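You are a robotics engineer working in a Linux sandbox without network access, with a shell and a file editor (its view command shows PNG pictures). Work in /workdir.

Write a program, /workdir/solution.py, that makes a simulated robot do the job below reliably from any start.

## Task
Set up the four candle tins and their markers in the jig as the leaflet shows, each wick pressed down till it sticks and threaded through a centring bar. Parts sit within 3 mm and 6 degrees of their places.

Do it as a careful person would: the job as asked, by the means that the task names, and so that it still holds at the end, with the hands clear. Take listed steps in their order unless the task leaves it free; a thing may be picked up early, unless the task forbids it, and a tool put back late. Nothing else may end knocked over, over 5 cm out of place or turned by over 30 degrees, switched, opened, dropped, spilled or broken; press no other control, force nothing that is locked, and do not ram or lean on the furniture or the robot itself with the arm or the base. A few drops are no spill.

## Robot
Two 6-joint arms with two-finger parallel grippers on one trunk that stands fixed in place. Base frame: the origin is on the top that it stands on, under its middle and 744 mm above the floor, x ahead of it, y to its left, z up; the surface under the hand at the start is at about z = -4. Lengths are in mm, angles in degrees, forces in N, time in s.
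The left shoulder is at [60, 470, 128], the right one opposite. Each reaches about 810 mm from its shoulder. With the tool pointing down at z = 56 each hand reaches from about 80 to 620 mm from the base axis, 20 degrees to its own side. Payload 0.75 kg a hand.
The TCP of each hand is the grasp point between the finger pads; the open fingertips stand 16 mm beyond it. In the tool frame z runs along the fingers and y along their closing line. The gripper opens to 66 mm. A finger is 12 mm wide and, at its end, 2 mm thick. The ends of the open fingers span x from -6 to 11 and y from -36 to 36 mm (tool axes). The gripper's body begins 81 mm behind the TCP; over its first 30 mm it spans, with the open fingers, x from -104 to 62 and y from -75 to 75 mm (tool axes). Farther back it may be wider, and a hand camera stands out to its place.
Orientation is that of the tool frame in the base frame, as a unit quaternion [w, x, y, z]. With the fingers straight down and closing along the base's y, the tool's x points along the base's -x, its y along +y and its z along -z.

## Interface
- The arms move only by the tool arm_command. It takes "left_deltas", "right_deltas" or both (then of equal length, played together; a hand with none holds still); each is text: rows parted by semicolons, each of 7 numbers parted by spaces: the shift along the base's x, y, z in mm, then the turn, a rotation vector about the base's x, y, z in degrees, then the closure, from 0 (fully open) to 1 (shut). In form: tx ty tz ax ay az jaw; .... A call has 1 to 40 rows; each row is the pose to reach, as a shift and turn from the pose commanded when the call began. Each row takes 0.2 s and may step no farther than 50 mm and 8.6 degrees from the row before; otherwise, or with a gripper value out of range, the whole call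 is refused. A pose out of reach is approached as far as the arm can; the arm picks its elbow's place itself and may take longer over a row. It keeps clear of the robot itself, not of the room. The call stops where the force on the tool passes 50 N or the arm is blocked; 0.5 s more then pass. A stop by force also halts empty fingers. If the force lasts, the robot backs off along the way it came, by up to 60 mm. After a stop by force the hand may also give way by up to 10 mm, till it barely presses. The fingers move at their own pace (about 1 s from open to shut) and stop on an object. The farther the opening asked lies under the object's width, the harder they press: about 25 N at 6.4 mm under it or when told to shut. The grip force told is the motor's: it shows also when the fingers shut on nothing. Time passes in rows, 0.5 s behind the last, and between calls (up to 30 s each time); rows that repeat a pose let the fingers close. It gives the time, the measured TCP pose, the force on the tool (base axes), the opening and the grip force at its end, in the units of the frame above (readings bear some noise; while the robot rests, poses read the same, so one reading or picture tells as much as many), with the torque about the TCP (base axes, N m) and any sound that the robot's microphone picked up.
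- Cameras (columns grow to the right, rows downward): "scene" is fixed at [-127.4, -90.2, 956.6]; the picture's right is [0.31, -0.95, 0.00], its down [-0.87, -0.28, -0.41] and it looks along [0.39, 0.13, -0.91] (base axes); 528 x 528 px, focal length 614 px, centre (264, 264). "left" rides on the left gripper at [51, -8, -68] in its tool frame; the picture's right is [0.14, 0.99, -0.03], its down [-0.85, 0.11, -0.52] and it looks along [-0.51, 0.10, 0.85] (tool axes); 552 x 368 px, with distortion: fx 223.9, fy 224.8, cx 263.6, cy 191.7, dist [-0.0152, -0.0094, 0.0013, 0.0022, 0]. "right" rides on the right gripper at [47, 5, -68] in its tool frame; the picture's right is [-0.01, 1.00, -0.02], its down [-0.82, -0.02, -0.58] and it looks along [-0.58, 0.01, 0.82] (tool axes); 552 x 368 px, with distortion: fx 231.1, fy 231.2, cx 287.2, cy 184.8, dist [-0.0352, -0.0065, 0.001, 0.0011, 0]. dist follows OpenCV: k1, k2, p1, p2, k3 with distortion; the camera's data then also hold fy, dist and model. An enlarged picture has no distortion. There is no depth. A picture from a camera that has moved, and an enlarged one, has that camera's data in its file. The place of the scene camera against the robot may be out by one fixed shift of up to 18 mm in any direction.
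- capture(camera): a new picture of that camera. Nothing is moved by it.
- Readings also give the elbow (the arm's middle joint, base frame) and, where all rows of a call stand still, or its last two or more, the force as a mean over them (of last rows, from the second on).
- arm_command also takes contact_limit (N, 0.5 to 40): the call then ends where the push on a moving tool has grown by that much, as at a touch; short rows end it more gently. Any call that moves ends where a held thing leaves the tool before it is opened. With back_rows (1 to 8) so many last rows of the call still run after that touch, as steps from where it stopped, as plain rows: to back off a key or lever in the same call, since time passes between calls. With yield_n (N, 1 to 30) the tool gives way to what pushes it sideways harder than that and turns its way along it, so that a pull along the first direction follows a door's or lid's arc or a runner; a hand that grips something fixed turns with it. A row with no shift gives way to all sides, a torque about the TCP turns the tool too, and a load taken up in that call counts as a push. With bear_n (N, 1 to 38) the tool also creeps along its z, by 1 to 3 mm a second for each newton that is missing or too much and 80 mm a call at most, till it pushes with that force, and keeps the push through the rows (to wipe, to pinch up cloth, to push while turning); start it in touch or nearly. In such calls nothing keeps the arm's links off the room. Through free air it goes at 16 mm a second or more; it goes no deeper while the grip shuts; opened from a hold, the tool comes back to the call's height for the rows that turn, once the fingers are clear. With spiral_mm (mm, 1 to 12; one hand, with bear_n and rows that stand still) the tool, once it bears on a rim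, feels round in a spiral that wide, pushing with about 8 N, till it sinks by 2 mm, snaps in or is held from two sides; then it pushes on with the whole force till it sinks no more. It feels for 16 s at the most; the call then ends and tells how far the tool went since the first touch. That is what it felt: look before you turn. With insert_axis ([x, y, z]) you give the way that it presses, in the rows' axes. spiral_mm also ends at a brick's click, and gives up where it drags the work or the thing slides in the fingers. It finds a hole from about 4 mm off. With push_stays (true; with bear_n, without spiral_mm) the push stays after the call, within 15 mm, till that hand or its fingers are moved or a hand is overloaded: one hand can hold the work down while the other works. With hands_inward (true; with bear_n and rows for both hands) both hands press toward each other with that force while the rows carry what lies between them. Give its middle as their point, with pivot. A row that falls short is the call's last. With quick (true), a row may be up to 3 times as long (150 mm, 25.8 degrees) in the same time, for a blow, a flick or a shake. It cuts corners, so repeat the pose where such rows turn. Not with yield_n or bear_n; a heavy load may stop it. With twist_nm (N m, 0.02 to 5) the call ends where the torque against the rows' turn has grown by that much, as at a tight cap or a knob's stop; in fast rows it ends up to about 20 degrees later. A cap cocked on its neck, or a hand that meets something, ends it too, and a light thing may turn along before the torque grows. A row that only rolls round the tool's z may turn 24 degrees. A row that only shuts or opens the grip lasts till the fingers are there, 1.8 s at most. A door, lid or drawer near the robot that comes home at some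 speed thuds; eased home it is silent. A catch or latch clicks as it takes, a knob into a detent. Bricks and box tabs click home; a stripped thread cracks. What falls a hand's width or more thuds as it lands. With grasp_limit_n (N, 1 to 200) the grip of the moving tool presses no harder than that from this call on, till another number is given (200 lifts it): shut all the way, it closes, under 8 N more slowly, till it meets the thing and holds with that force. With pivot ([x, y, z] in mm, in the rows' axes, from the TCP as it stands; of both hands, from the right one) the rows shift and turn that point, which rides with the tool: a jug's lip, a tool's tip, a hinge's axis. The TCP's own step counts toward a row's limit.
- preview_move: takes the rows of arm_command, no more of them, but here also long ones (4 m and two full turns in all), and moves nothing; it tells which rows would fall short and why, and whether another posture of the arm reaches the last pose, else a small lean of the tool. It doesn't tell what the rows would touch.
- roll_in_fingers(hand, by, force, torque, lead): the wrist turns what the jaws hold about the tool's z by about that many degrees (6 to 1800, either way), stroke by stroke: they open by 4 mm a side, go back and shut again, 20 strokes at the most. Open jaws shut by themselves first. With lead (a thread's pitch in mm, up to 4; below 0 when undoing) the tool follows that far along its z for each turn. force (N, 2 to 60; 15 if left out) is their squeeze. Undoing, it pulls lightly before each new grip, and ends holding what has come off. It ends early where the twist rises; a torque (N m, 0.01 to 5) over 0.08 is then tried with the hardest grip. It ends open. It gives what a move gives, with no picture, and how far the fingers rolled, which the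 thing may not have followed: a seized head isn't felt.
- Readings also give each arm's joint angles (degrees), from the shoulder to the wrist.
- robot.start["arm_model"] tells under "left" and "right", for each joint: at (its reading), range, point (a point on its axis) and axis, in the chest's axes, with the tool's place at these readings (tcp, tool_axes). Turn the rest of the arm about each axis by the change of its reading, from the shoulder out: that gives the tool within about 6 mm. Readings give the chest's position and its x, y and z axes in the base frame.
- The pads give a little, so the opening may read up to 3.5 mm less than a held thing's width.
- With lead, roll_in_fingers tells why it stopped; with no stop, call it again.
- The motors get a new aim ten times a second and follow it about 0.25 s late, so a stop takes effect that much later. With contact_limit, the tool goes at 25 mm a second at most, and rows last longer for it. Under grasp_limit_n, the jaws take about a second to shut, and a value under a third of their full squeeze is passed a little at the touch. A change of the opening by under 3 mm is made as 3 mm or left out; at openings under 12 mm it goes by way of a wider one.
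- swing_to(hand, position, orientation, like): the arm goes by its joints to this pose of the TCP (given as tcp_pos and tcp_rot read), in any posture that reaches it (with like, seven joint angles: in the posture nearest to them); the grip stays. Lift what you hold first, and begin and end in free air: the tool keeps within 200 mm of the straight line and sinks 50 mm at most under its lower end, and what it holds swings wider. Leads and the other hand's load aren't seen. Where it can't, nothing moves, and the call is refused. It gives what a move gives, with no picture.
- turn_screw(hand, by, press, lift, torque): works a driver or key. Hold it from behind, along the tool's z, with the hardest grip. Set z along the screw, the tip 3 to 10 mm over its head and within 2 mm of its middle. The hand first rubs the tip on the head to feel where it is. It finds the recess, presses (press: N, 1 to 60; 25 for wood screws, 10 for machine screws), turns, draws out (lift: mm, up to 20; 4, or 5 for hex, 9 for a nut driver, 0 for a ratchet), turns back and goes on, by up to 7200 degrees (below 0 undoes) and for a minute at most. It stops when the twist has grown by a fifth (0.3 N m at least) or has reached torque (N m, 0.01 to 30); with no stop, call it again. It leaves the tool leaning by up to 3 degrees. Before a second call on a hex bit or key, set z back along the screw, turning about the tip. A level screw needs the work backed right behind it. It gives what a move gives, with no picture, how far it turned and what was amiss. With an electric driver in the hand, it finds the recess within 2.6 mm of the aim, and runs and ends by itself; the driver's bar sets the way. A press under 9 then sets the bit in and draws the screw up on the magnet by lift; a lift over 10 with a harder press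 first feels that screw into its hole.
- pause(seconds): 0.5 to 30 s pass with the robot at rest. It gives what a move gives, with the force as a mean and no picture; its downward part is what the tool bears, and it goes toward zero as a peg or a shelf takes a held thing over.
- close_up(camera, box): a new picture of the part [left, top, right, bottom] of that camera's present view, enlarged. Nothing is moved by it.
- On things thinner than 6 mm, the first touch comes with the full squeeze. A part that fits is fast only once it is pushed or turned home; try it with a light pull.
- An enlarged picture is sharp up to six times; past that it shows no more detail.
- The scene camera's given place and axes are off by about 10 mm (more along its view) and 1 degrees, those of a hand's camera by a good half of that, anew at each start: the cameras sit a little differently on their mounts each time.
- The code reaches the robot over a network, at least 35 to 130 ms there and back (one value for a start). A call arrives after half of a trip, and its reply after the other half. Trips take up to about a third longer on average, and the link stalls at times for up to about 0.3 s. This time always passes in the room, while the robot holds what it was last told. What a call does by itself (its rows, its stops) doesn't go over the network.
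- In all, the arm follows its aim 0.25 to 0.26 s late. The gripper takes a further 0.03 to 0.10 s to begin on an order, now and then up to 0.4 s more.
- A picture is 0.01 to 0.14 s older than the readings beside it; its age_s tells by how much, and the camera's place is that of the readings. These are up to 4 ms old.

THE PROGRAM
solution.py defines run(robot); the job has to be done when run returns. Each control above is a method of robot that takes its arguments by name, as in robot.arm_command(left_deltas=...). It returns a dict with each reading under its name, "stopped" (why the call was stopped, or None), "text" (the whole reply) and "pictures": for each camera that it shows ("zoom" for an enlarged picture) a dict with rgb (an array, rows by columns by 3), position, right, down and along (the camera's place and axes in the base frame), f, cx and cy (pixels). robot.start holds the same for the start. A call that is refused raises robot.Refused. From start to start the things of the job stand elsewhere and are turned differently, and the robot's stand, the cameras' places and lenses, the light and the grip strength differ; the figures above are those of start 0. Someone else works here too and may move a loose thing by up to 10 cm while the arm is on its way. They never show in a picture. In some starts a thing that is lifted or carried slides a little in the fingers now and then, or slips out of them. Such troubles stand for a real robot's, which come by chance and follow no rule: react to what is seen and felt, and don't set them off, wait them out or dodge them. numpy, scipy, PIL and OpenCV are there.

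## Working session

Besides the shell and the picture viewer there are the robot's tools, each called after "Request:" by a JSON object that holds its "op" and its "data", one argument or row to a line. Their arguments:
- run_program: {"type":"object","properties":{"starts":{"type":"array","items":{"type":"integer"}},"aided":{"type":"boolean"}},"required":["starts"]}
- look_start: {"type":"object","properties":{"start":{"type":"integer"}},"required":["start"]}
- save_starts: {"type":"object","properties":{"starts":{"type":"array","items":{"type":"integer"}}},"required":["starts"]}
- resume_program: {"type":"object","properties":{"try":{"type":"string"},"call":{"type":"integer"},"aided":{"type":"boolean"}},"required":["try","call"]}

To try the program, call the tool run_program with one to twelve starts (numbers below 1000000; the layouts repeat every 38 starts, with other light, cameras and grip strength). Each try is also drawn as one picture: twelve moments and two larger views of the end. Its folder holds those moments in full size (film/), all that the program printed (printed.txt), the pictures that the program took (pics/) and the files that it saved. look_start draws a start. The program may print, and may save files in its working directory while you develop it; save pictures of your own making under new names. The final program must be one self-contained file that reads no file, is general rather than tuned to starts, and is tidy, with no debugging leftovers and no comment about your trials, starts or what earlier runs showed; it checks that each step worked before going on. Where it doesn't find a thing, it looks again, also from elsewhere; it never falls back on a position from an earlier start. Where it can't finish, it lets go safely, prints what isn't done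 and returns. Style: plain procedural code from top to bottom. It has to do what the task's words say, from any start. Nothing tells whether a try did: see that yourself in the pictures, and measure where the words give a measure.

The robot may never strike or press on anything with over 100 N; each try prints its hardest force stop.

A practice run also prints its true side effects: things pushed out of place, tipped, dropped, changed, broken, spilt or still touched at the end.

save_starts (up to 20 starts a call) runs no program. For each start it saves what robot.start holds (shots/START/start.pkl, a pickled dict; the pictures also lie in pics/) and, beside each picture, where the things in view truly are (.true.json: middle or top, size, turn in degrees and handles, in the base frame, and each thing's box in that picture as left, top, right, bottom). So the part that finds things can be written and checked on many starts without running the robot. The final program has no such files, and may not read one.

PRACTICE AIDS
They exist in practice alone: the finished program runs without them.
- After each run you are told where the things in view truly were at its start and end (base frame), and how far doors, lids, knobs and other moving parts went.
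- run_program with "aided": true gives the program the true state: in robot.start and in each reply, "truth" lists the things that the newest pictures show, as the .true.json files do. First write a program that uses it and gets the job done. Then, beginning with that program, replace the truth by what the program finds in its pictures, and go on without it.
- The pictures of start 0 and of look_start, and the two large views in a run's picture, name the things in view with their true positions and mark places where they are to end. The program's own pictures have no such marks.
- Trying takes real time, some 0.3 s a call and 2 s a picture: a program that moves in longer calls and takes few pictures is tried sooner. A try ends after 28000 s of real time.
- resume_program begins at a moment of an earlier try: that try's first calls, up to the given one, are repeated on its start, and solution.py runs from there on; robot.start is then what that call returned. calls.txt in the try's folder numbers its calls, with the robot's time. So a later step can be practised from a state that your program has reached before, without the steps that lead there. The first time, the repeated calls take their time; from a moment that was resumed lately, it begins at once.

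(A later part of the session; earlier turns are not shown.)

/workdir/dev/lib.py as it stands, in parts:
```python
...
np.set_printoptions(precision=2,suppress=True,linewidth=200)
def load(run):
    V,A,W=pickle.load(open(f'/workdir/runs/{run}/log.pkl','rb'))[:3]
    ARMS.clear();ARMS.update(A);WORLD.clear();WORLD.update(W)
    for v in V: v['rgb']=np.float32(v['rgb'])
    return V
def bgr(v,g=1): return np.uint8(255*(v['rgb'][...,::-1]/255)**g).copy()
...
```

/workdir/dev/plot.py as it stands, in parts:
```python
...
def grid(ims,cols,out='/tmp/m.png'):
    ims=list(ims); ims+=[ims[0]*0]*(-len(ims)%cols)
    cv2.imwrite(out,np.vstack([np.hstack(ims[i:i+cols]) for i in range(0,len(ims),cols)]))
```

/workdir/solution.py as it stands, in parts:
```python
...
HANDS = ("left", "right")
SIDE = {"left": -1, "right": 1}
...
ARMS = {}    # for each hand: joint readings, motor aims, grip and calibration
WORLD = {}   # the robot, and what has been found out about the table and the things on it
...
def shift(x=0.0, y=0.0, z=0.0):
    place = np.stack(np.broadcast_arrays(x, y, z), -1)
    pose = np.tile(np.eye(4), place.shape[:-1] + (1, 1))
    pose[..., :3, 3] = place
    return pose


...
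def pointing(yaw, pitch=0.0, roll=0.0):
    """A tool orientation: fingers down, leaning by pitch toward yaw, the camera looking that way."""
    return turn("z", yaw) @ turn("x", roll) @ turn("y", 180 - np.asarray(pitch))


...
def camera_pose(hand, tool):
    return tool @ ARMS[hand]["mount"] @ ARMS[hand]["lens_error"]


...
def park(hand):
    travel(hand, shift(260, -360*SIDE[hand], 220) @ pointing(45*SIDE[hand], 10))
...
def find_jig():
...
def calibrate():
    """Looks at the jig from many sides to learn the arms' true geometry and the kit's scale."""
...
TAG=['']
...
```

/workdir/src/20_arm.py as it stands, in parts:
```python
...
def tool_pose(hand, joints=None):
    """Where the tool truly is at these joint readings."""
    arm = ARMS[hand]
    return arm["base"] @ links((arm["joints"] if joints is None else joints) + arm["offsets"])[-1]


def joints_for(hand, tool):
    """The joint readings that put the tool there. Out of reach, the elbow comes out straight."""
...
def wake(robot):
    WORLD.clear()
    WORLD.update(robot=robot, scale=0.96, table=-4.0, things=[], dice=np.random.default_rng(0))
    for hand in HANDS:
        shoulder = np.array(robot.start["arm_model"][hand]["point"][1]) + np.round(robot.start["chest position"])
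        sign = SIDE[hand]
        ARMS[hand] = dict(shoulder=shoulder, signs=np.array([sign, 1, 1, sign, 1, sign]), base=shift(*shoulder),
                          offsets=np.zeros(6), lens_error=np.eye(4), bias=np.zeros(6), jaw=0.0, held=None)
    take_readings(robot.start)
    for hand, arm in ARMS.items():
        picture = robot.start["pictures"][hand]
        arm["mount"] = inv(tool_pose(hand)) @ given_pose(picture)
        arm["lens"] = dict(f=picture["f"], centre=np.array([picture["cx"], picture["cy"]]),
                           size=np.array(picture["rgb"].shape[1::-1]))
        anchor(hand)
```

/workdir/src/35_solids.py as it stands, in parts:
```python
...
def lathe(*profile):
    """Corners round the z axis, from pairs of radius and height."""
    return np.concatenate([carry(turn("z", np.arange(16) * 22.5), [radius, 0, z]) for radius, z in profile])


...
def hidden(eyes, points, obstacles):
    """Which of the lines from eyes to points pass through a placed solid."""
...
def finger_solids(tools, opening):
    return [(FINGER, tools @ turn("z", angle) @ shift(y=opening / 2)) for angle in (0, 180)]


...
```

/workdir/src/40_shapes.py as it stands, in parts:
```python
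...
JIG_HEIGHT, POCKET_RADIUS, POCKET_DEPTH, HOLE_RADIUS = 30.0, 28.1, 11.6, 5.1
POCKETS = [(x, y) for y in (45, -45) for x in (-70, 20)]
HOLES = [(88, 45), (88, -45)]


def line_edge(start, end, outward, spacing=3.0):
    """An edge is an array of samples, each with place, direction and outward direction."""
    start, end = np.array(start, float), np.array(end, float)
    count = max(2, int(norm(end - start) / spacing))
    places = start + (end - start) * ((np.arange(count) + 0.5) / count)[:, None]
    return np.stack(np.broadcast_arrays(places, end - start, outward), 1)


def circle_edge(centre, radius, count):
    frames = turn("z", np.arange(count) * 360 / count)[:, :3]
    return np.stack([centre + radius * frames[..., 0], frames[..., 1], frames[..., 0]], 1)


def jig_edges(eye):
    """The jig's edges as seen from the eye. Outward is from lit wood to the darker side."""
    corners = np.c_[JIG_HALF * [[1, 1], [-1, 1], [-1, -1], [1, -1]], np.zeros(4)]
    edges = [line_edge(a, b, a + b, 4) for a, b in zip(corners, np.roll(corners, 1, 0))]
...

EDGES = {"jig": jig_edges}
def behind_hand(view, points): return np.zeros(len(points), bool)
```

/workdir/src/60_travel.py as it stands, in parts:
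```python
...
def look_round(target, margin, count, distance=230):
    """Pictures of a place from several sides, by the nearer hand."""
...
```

View /tmp/m.png

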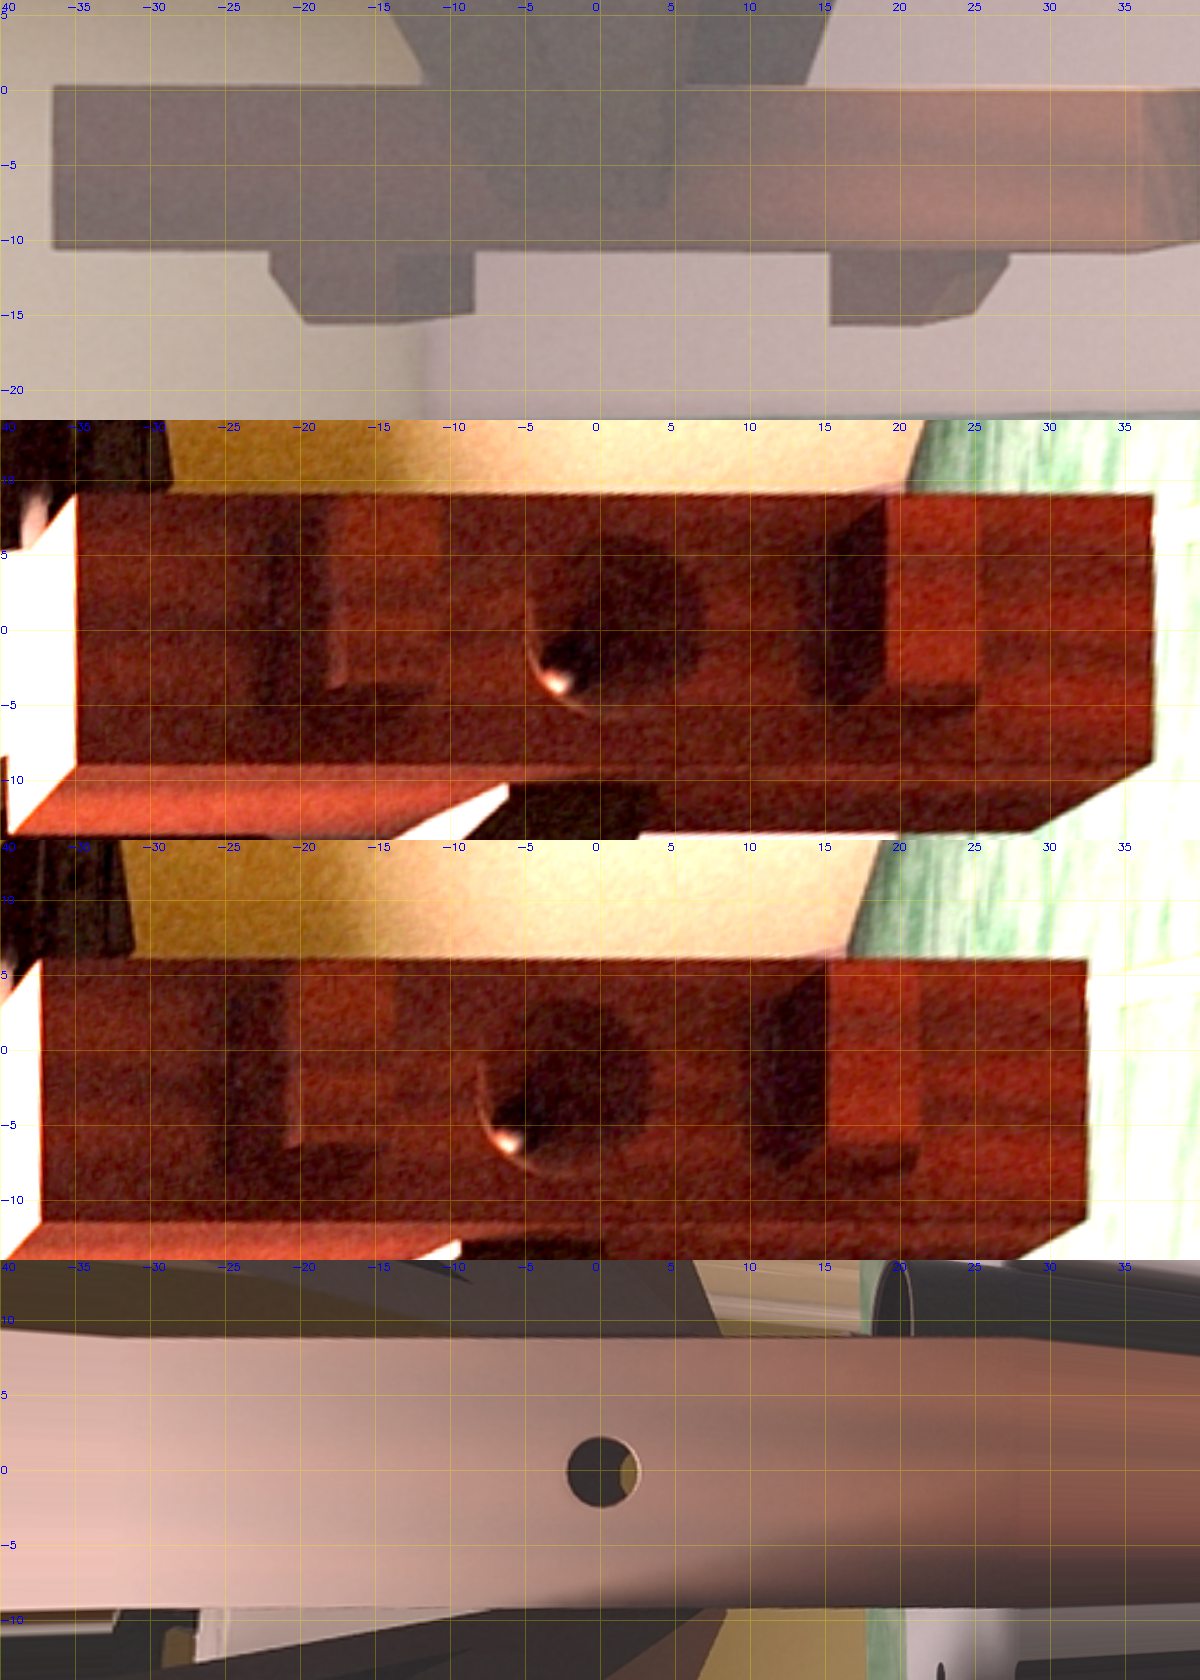

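```bash
cd /workdir
python3 - <<'E'
p='/workdir/src/40_shapes.py'; s=open(p).read()
s=s[:s.index('EDGES = {')]
s=s.replace('''HOLES = [(88, 45), (88, -45)]
''','''HOLES = [(88, 45), (88, -45)]
BOARD_HALF, BOARD_HEIGHT = np.array([95.0, 125.0]), 18.0
# A part's frame lies in its middle, with z up as it sits in the jig. Each kind is a list of convex pieces.
BAR_FOOT = np.r_[box((14.5, 21), (-6.5, 6.5), -8), box((14.5, 23.8), (-6.5, 6.5), -3)]
CORNERS = {
    "tin": [lathe((25, -21), (27.3, -19), (27.6, 21))],
    "marker": [lathe((9.5, -7.5), (11, -6), (11, 14), (7.5, 18.5)), lathe((3, -18.5), (4.7, -16.5), (4.7, -7.5))],
    "wick": [lathe((1.4, -36.5), (1.4, 38)), lathe((7.3, -38), (7.3, -36.5))],
    "bar": [np.r_[box((-36, 36), (-9, 9), -3), box((-36, 36), (-9, 9), 8)], BAR_FOOT, BAR_FOOT * [-1, 1, 1]],
    "jig": [box((-115, 115), (-85, 85), (-JIG_HEIGHT, 0))],
    "board": [box((-95, 95), (-125, 125), (-BOARD_HEIGHT, 0))],
    "leaflet": [np.r_[box((0, 195), (-212, 212), 0), box((125, 140), (-212, 212), 268)]],
    "unseen": [box((-100, 600), (-500, 500), (0, 85)), np.r_[box((425, 700), (-260, 310), 0), box((550, 700), (-260, 310), 270)]],
}


def scale_of(kind):
    return 1.0 if kind in ("leaflet", "unseen") else WORLD["scale"]
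''')
s+='''EDGES = {"jig": jig_edges}
def behind_hand(view, points): return hidden(view["pose"][:3, 3], points, finger_solids(view["tool"], view["width"]))

'''
open(p,'w').write(s)
p='/workdir/src/20_arm.py'; s=open(p).read()
s=s.replace("things=[],",'things=[dict(kind="unseen", pose=shift())],'); open(p,'w').write(s)
E
cat > dev/hooks0.py <<'E'
import pickle, time
np.set_printoptions(precision=2,suppress=True,linewidth=200)
_F=open('log.txt','w'); _T0=time.time()
def log(*a): print(f'[{time.time()-_T0:.0f}]',*a,file=_F,flush=True)
VIEWS=[]; TAG=['']; TRUTH=[]
_shoot=shoot
def shoot(*a,**k):
    v=_shoot(*a,**k); v['n']=len(VIEWS); VIEWS.append(dict({k:x for k,x in v.items() if k not in('rgb','solids')},tag=TAG[0])); return v
def dump():
    pickle.dump((VIEWS,ARMS,{k:v for k,v in WORLD.items() if k!='robot' and isinstance(k,str)},TRUTH),open('log.pkl','wb'))
_tr=take_readings
def take_readings(r):
    _tr(r)
    x=[l for l in r['text'].split('\n') if not l.startswith(('left_','right_','chest','clock','left joints','right joints'))]
    if x: log('REPLY',r.get('clock'),x)
_travel=travel
def travel(h,t,*a,**k):
    t0=time.time(); r=_travel(h,t,*a,**k); e=norm(tool_pose(h)[:3,3]-t[:3,3])
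    if not r or e>6: log('TRAVEL',h,r,e,joints_for(h,t),ARMS[h]['joints'])
    return r
def spy(robot):
    cu=robot.close_up
    def f(**k):
        r=cu(**k); TRUTH.append(r.get('truth')); return r
    robot.close_up=f
E
cat > dev/exp3.py <<'E'
def run(robot):
    spy(robot); wake(robot)
    try:
        for h in HANDS: park(h)
        ok=find_jig(), calibrate(); print(ok); log('cal',ok)
        TAG[0]='leaflet'
        for h in HANDS:
            travel(h,shift(230,-170*SIDE[h],260)@pointing(28*SIDE[h],20)); shoot(h,np.array([560,25,120.]),260); park(h)
        for x,y in ((150,130),(420,130),(420,360),(150,360),(150,-110),(420,-110),(420,-330),(150,-330)):
            TAG[0]=f'tile {x} {y}'; n=len(look_round(np.array([x,y,20.]),150,3,320)); log(TAG[0],n)
        T={(x['name'],tuple(x['centre'])):x for t in TRUTH for x in t}
        for x in sorted(T.values(),key=lambda x:x['centre'][1]):
            if x['name'].split()[-1] in('tin','marker','wick','bar'):
                TAG[0]=('close',x['name'],x['centre']); n=len(look_round(np.array(x['centre']),65,3)); log(TAG[0],n)
    finally: dump()
E
cat > build.sh <<'E'
#!/bin/sh
cd /workdir; cat src/*.py "$@" > solution.py; python3 -c "import ast;ast.parse(open('solution.py').read())"; wc -l solution.py
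E
chmod +x build.sh; ./build.sh dev/hooks0.py dev/exp3.py
python3 - <<'E'
p='/workdir/dev/lib.py'; s=open(p).read()
a=s.index('def load'); b=s.index('def bgr')
s=s[:a]+'''class LazyView(dict):
    def __missing__(self,k):
        if k=='rgb': self[k]=np.float32(cv2.imread(self['file'])[...,::-1]); return self[k]
        raise KeyError(k)
TRUTH=[]
def load(run):
    V,A,W,*R=pickle.load(open(f'/workdir/runs/{run}/log.pkl','rb'))
    ARMS.clear();ARMS.update(A);WORLD.clear();WORLD.update(W); TRUTH[:]=R[0] if R else []
    F=sorted(glob.glob(f'/workdir/runs/{run}/pics/*_zoom.png'),key=lambda f:int(f.split('/')[-1].split('_')[0]))
    assert len(F)==len(V),(len(F),len(V))
    return [LazyView({k:x for k,x in v.items() if k!='rgb'},file=f) for v,f in zip(V,F)]
'''+s[b:]
open(p,'w').write(s)
E
cat > /tmp/a.py <<'E'
exec(open('dev/lib.py').read())
V=load('008_start9'); WORLD.update(things=[dict(kind='unseen',pose=shift())],dice=np.random.default_rng(0))
def follow(h,p,**k): ARMS[h]['joints']=p[-1]; return True
def shoot(h,t,m): return dict(pose=camera_pose(h,tool_pose(h)),joints=ARMS[h]['joints'])
for h in HANDS: print(park(h),ARMS[h]['joints'])
for x,y in ((150,130),(420,130),(420,360),(150,360)):
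    t=time.time(); vs=look_round(np.array([x,y,20.]),150,3,320); print(round(time.time()-t,2)); [print(v['pose'][:3,3]-[x,y,0],v['joints']) for v in vs]
E
python3 /tmp/a.py
```

```text
783 solution.py
True [-17.91 -34.37 127.08 -12.48  80.71  56.06]
True [ 19.97 -34.76 127.31   9.69  79.06 -55.77]
0.09
[ 94.99 206.23 290.83] [-36.05 -24.18 111.83 -19.79  84.54  73.45]
[-142.64   64.84  244.67] [-94.34 -10.32 108.61   4.64  77.5  -43.03]
[132.67 -76.33 270.21] [ -53.      9.21   85.25  -18.74   80.57 -141.25]
0.08
[-157.84  -50.88  370.11] [ -58.01    1.4    75.43    2.49   87.06 -130.18]
[-18.51 197.86 288.15] [ -17.25  -20.87  125.78  -27.2    36.39 -159.12]
[-182.86  107.15  332.76] [ -40.26  -38.6   131.58  -21.04   40.94 -127.34]
0.07
[-62.24 143.3  256.88] [  15.23  -30.93  134.11  -29.21   52.94 -164.7 ]
[-82.93 -92.53 270.33] [ -26.27  -14.05  111.05   -3.25   69.44 -108.27]
[106.93  21.51 275.35] [  4.04  22.75  69.65 -31.17  98.46 -98.32]
0.08
[223.44  27.01 324.04] [  5.42   2.35  91.98 -30.38 110.65 -70.97]
[ -20.47 -123.61  272.73] [-51.92 -13.94 113.69 -17.49  94.75 -56.58]
[-36.18 104.9  301.66] [ 18.89 -39.81 128.27 -16.6  113.88  12.73]
```

```bash
cd /workdir && python3 - <<'E'
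import pickle
A=pickle.load(open('dev/truth26.pkl','rb'))
for n in A: print(n,[(x['name'].split()[-1],x['tilt']) for x in A[n] if x.get('tilt',0)>3],end='; ')
print(A[0][3])
E
```

```text
0 [('bar', 17)]; 1 [('bar', 90), ('bar', 180)]; 2 [('bar', 31)]; 3 []; 4 [('bar', 90), ('bar', 26)]; 5 [('bar', 26)]; 6 [('bar', 11)]; 7 []; 8 [('bar', 90)]; 9 []; 10 [('bar', 26), ('bar', 90), ('marker', 90)]; 11 [('tin', 22), ('marker', 90)]; 12 []; 13 [('bar', 28), ('marker', 90)]; 14 []; 15 [('bar', 26)]; 16 []; 17 [('tin', 27), ('bar', 90), ('bar', 90), ('bar', 26), ('bar', 180)]; 18 [('bar', 13)]; 19 [('bar', 17)]; 20 [('bar', 33), ('marker', 90), ('marker', 90)]; 21 [('bar', 90)]; 22 []; 23 [('tin', 26)]; 24 [('bar', 90)]; 25 [('bar', 26), ('bar', 26)]; {'name': 'gold candle tin', 'centre': [406.0, 302.0, 33.0], 'size': [51.0, 51.0, 39.0], 'yaw': -116.0, 'tilt': 0, 'foot_top_z': [13.0, 52.0], 'box': [301, 157, 334, 193]}
```

Request:
{"op": "run_program", "data": {
  "starts": [17,13],
  "aided": true
}}

```text
start 17: the program ran to its end; ended at 324 s after 205 calls; force stops 0; side effects: none; picture: runs/009_start17/film.png
truly, at the start (base frame, mm): wicking jig middle [290.0, 8.0, 10.0], turned 18.0 degrees; black candle tin middle [436.0, 314.0, 33.0], turned 56.0 degrees; black candle tin middle [374.0, 202.0, 33.0], turned 5.0 degrees; gold candle tin middle [299.0, 368.0, 24.0], turned 40.0 degrees; gold candle tin middle [277.0, 267.0, 33.0], turned 144.0 degrees; centring bar middle [127.0, -222.0, 4.0], turned -139.0 degrees; centring bar middle [415.0, -255.0, 4.0], turned 89.0 degrees; centring bar middle [374.0, -387.0, 13.0], turned -38.0 degrees; centring bar middle [308.0, -146.0, 3.0], turned -168.0 degrees; purple scent marker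 middle [190.0, 360.0, 13.0], turned -67.0 degrees; yellow scent marker middle [178.0, 221.0, 13.0], turned -42.0 degrees; tabbed wick middle [196.0, -199.0, 46.0], turned -88.0 degrees; tabbed wick middle [252.0, -213.0, 46.0], turned -124.0 degrees; tabbed wick middle [309.0, -227.0, 46.0], turned -95.0 degrees; tabbed wick middle [365.0, -241.0, 46.0], turned 126.0 degrees; wicking leaflet middle [562.0, -26.0, 128.0], turned -98.0 degrees
truly, at the end (base frame, mm): wicking jig middle [290.0, 8.0, 10.0], turned 18.0 degrees; black candle tin middle [436.0, 314.0, 33.0], turned 56.0 degrees; black candle tin middle [374.0, 202.0, 33.0], turned 5.0 degrees; gold candle tin middle [299.0, 368.0, 24.0], turned 40.0 degrees; gold candle tin middle [277.0, 267.0, 33.0], turned 144.0 degrees; centring bar middle [127.0, -222.0, 4.0], turned -139.0 degrees; centring bar middle [415.0, -255.0, 4.0], turned 89.0 degrees; centring bar middle [374.0, -387.0, 13.0], turned -38.0 degrees; centring bar middle [308.0, -146.0, 3.0], turned -168.0 degrees; purple scent marker middle [190.0, 360.0, 13.0], turned -67.0 degrees; yellow scent marker middle [178.0, 221.0, 13.0], turned -42.0 degrees; tabbed wick middle [196.0, -199.0, 46.0], turned -88.0 degrees; tabbed wick middle [252.0, -213.0, 46.0], turned -124.0 degrees; tabbed wick middle [309.0, -227.0, 46.0], turned -95.0 degrees; tabbed wick middle [365.0, -241.0, 46.0], turned 126.0 degrees; tin board middle [349.0, 245.0, 4.0], turned -98.0 degrees
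(True, np.True_)

start 13: the program ran to its end; ended at 312 s after 205 calls; force stops 0; side effects: none; picture: runs/009_start13/film.png
truly, at the start (base frame, mm): wicking jig middle [323.0, 104.0, 13.0], turned 152.0 degrees; black candle tin middle [299.0, 319.0, 37.0], turned 104.0 degrees; black candle tin middle [508.0, 377.0, 37.0], turned -157.0 degrees; gold candle tin middle [452.0, 270.0, 37.0], turned -119.0 degrees; gold candle tin middle [370.0, 325.0, 37.0], turned -3.0 degrees; centring bar middle [249.0, -152.0, 24.0], turned 92.0 degrees; centring bar middle [429.0, -187.0, 24.0], turned 141.0 degrees; centring bar middle [315.0, -243.0, 24.0], turned 162.0 degrees; centring bar middle [451.0, -268.0, 16.0], turned 139.0 degrees; purple scent marker middle [123.0, 316.0, 16.0], turned -146.0 degrees; yellow scent marker middle [304.0, 481.0, 9.0], turned 175.0 degrees; tabbed wick middle [272.0, -104.0, 51.0], turned 129.0 degrees; tabbed wick middle [331.0, -101.0, 51.0], turned -131.0 degrees; tabbed wick middle [391.0, -97.0, 51.0], turned -109.0 degrees; tabbed wick middle [451.0, -94.0, 51.0], turned 138.0 degrees; wick board middle [365.0, -161.0, 7.0], turned -87.0 degrees
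truly, at the end (base frame, mm): wicking jig middle [323.0, 104.0, 13.0], turned 152.0 degrees; black candle tin middle [299.0, 319.0, 37.0], turned 104.0 degrees; black candle tin middle [508.0, 377.0, 37.0], turned -157.0 degrees; gold candle tin middle [452.0, 270.0, 37.0], turned -119.0 degrees; gold candle tin middle [370.0, 325.0, 37.0], turned -3.0 degrees; centring bar middle [249.0, -152.0, 24.0], turned 92.0 degrees; centring bar middle [429.0, -187.0, 24.0], turned 141.0 degrees; centring bar middle [315.0, -243.0, 24.0], turned 162.0 degrees; centring bar middle [451.0, -268.0, 16.0], turned 139.0 degrees; purple scent marker middle [123.0, 316.0, 16.0], turned -146.0 degrees; yellow scent marker middle [304.0, 481.0, 9.0], turned 175.0 degrees; tabbed wick middle [272.0, -104.0, 51.0], turned 129.0 degrees; tabbed wick middle [331.0, -101.0, 51.0], turned -131.0 degrees; tabbed wick middle [391.0, -97.0, 51.0], turned -109.0 degrees; tabbed wick middle [451.0, -94.0, 51.0], turned 138.0 degrees; tin board middle [381.0, 339.0, 7.0], turned -94.0 degrees
(True, np.True_)
```

```bash
cd /workdir; grep -v -e close -e tile runs/009_start17/log.txt | cut -c1-250| head; tail -1 runs/009_start17/log.txt; grep -v -e close -e tile runs/009_start13/log.txt | cut -c1-250| head; cat > /tmp/a.py <<'E'
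exec(open('dev/lib.py').read())
V=load('009_start17')
ims=[]
for i,v in enumerate(V):
    if v['tag']=='leaflet' or v['tag'][:4]=='tile':
        im=bgr(v,1); cv2.putText(im,f"{i} {v['tag']}",(5,18),0,.7,(0,255,255),2); ims.append(cv2.resize(im,(276,186),interpolation=cv2.INTER_AREA))
grid(ims[2:]+ims[:2],6)
E
python3 /tmp/a.py
```

```text
[75] cal (True, np.True_)
[86] TRAVEL left False 259.6341500083335 [-115.14   12.46   93.76   20.8   106.16    6.92] [-66.81  24.28  59.59   3.1  108.1   93.5 ]
[114] TRAVEL right False 203.24323376521508 [  74.8    21.79   63.79   -6.18   96.01 -142.  ] [115.85   3.    97.72 -36.86 102.02 -82.7 ]
[226] ('close', 'gold candle tin', [299.0, 368.0, 24.0]) 3
[74] cal (True, np.True_)
```

View /tmp/m.png

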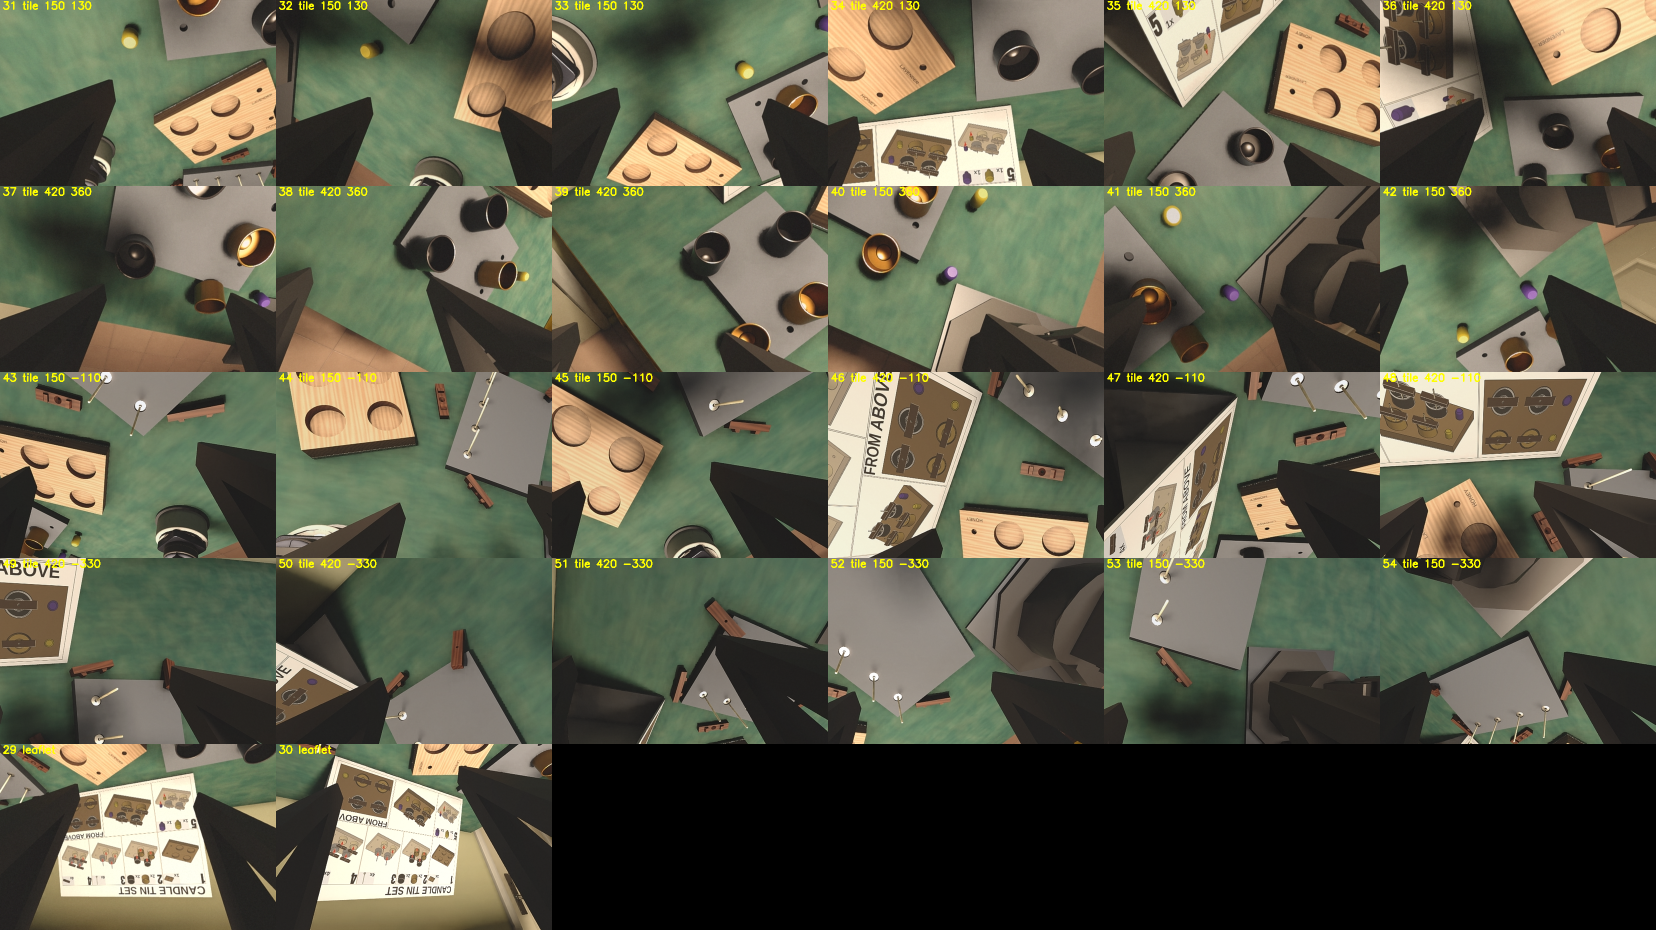

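```bash
cd /workdir && cat > /tmp/a.py <<'E'
exec(open('dev/lib.py').read())
V=load('009_start17')
ims=[]
for i,v in enumerate(V):
    if v['tag'][:1]==('close',):
        im=bgr(v,1); cv2.putText(im,f"{i}",(5,18),0,.7,(0,255,255),2); ims.append(cv2.resize(im[:,90:462],(186,186),interpolation=cv2.INTER_AREA))
grid(ims,9)
E
python3 /tmp/a.py
```

```text
(no output)
```

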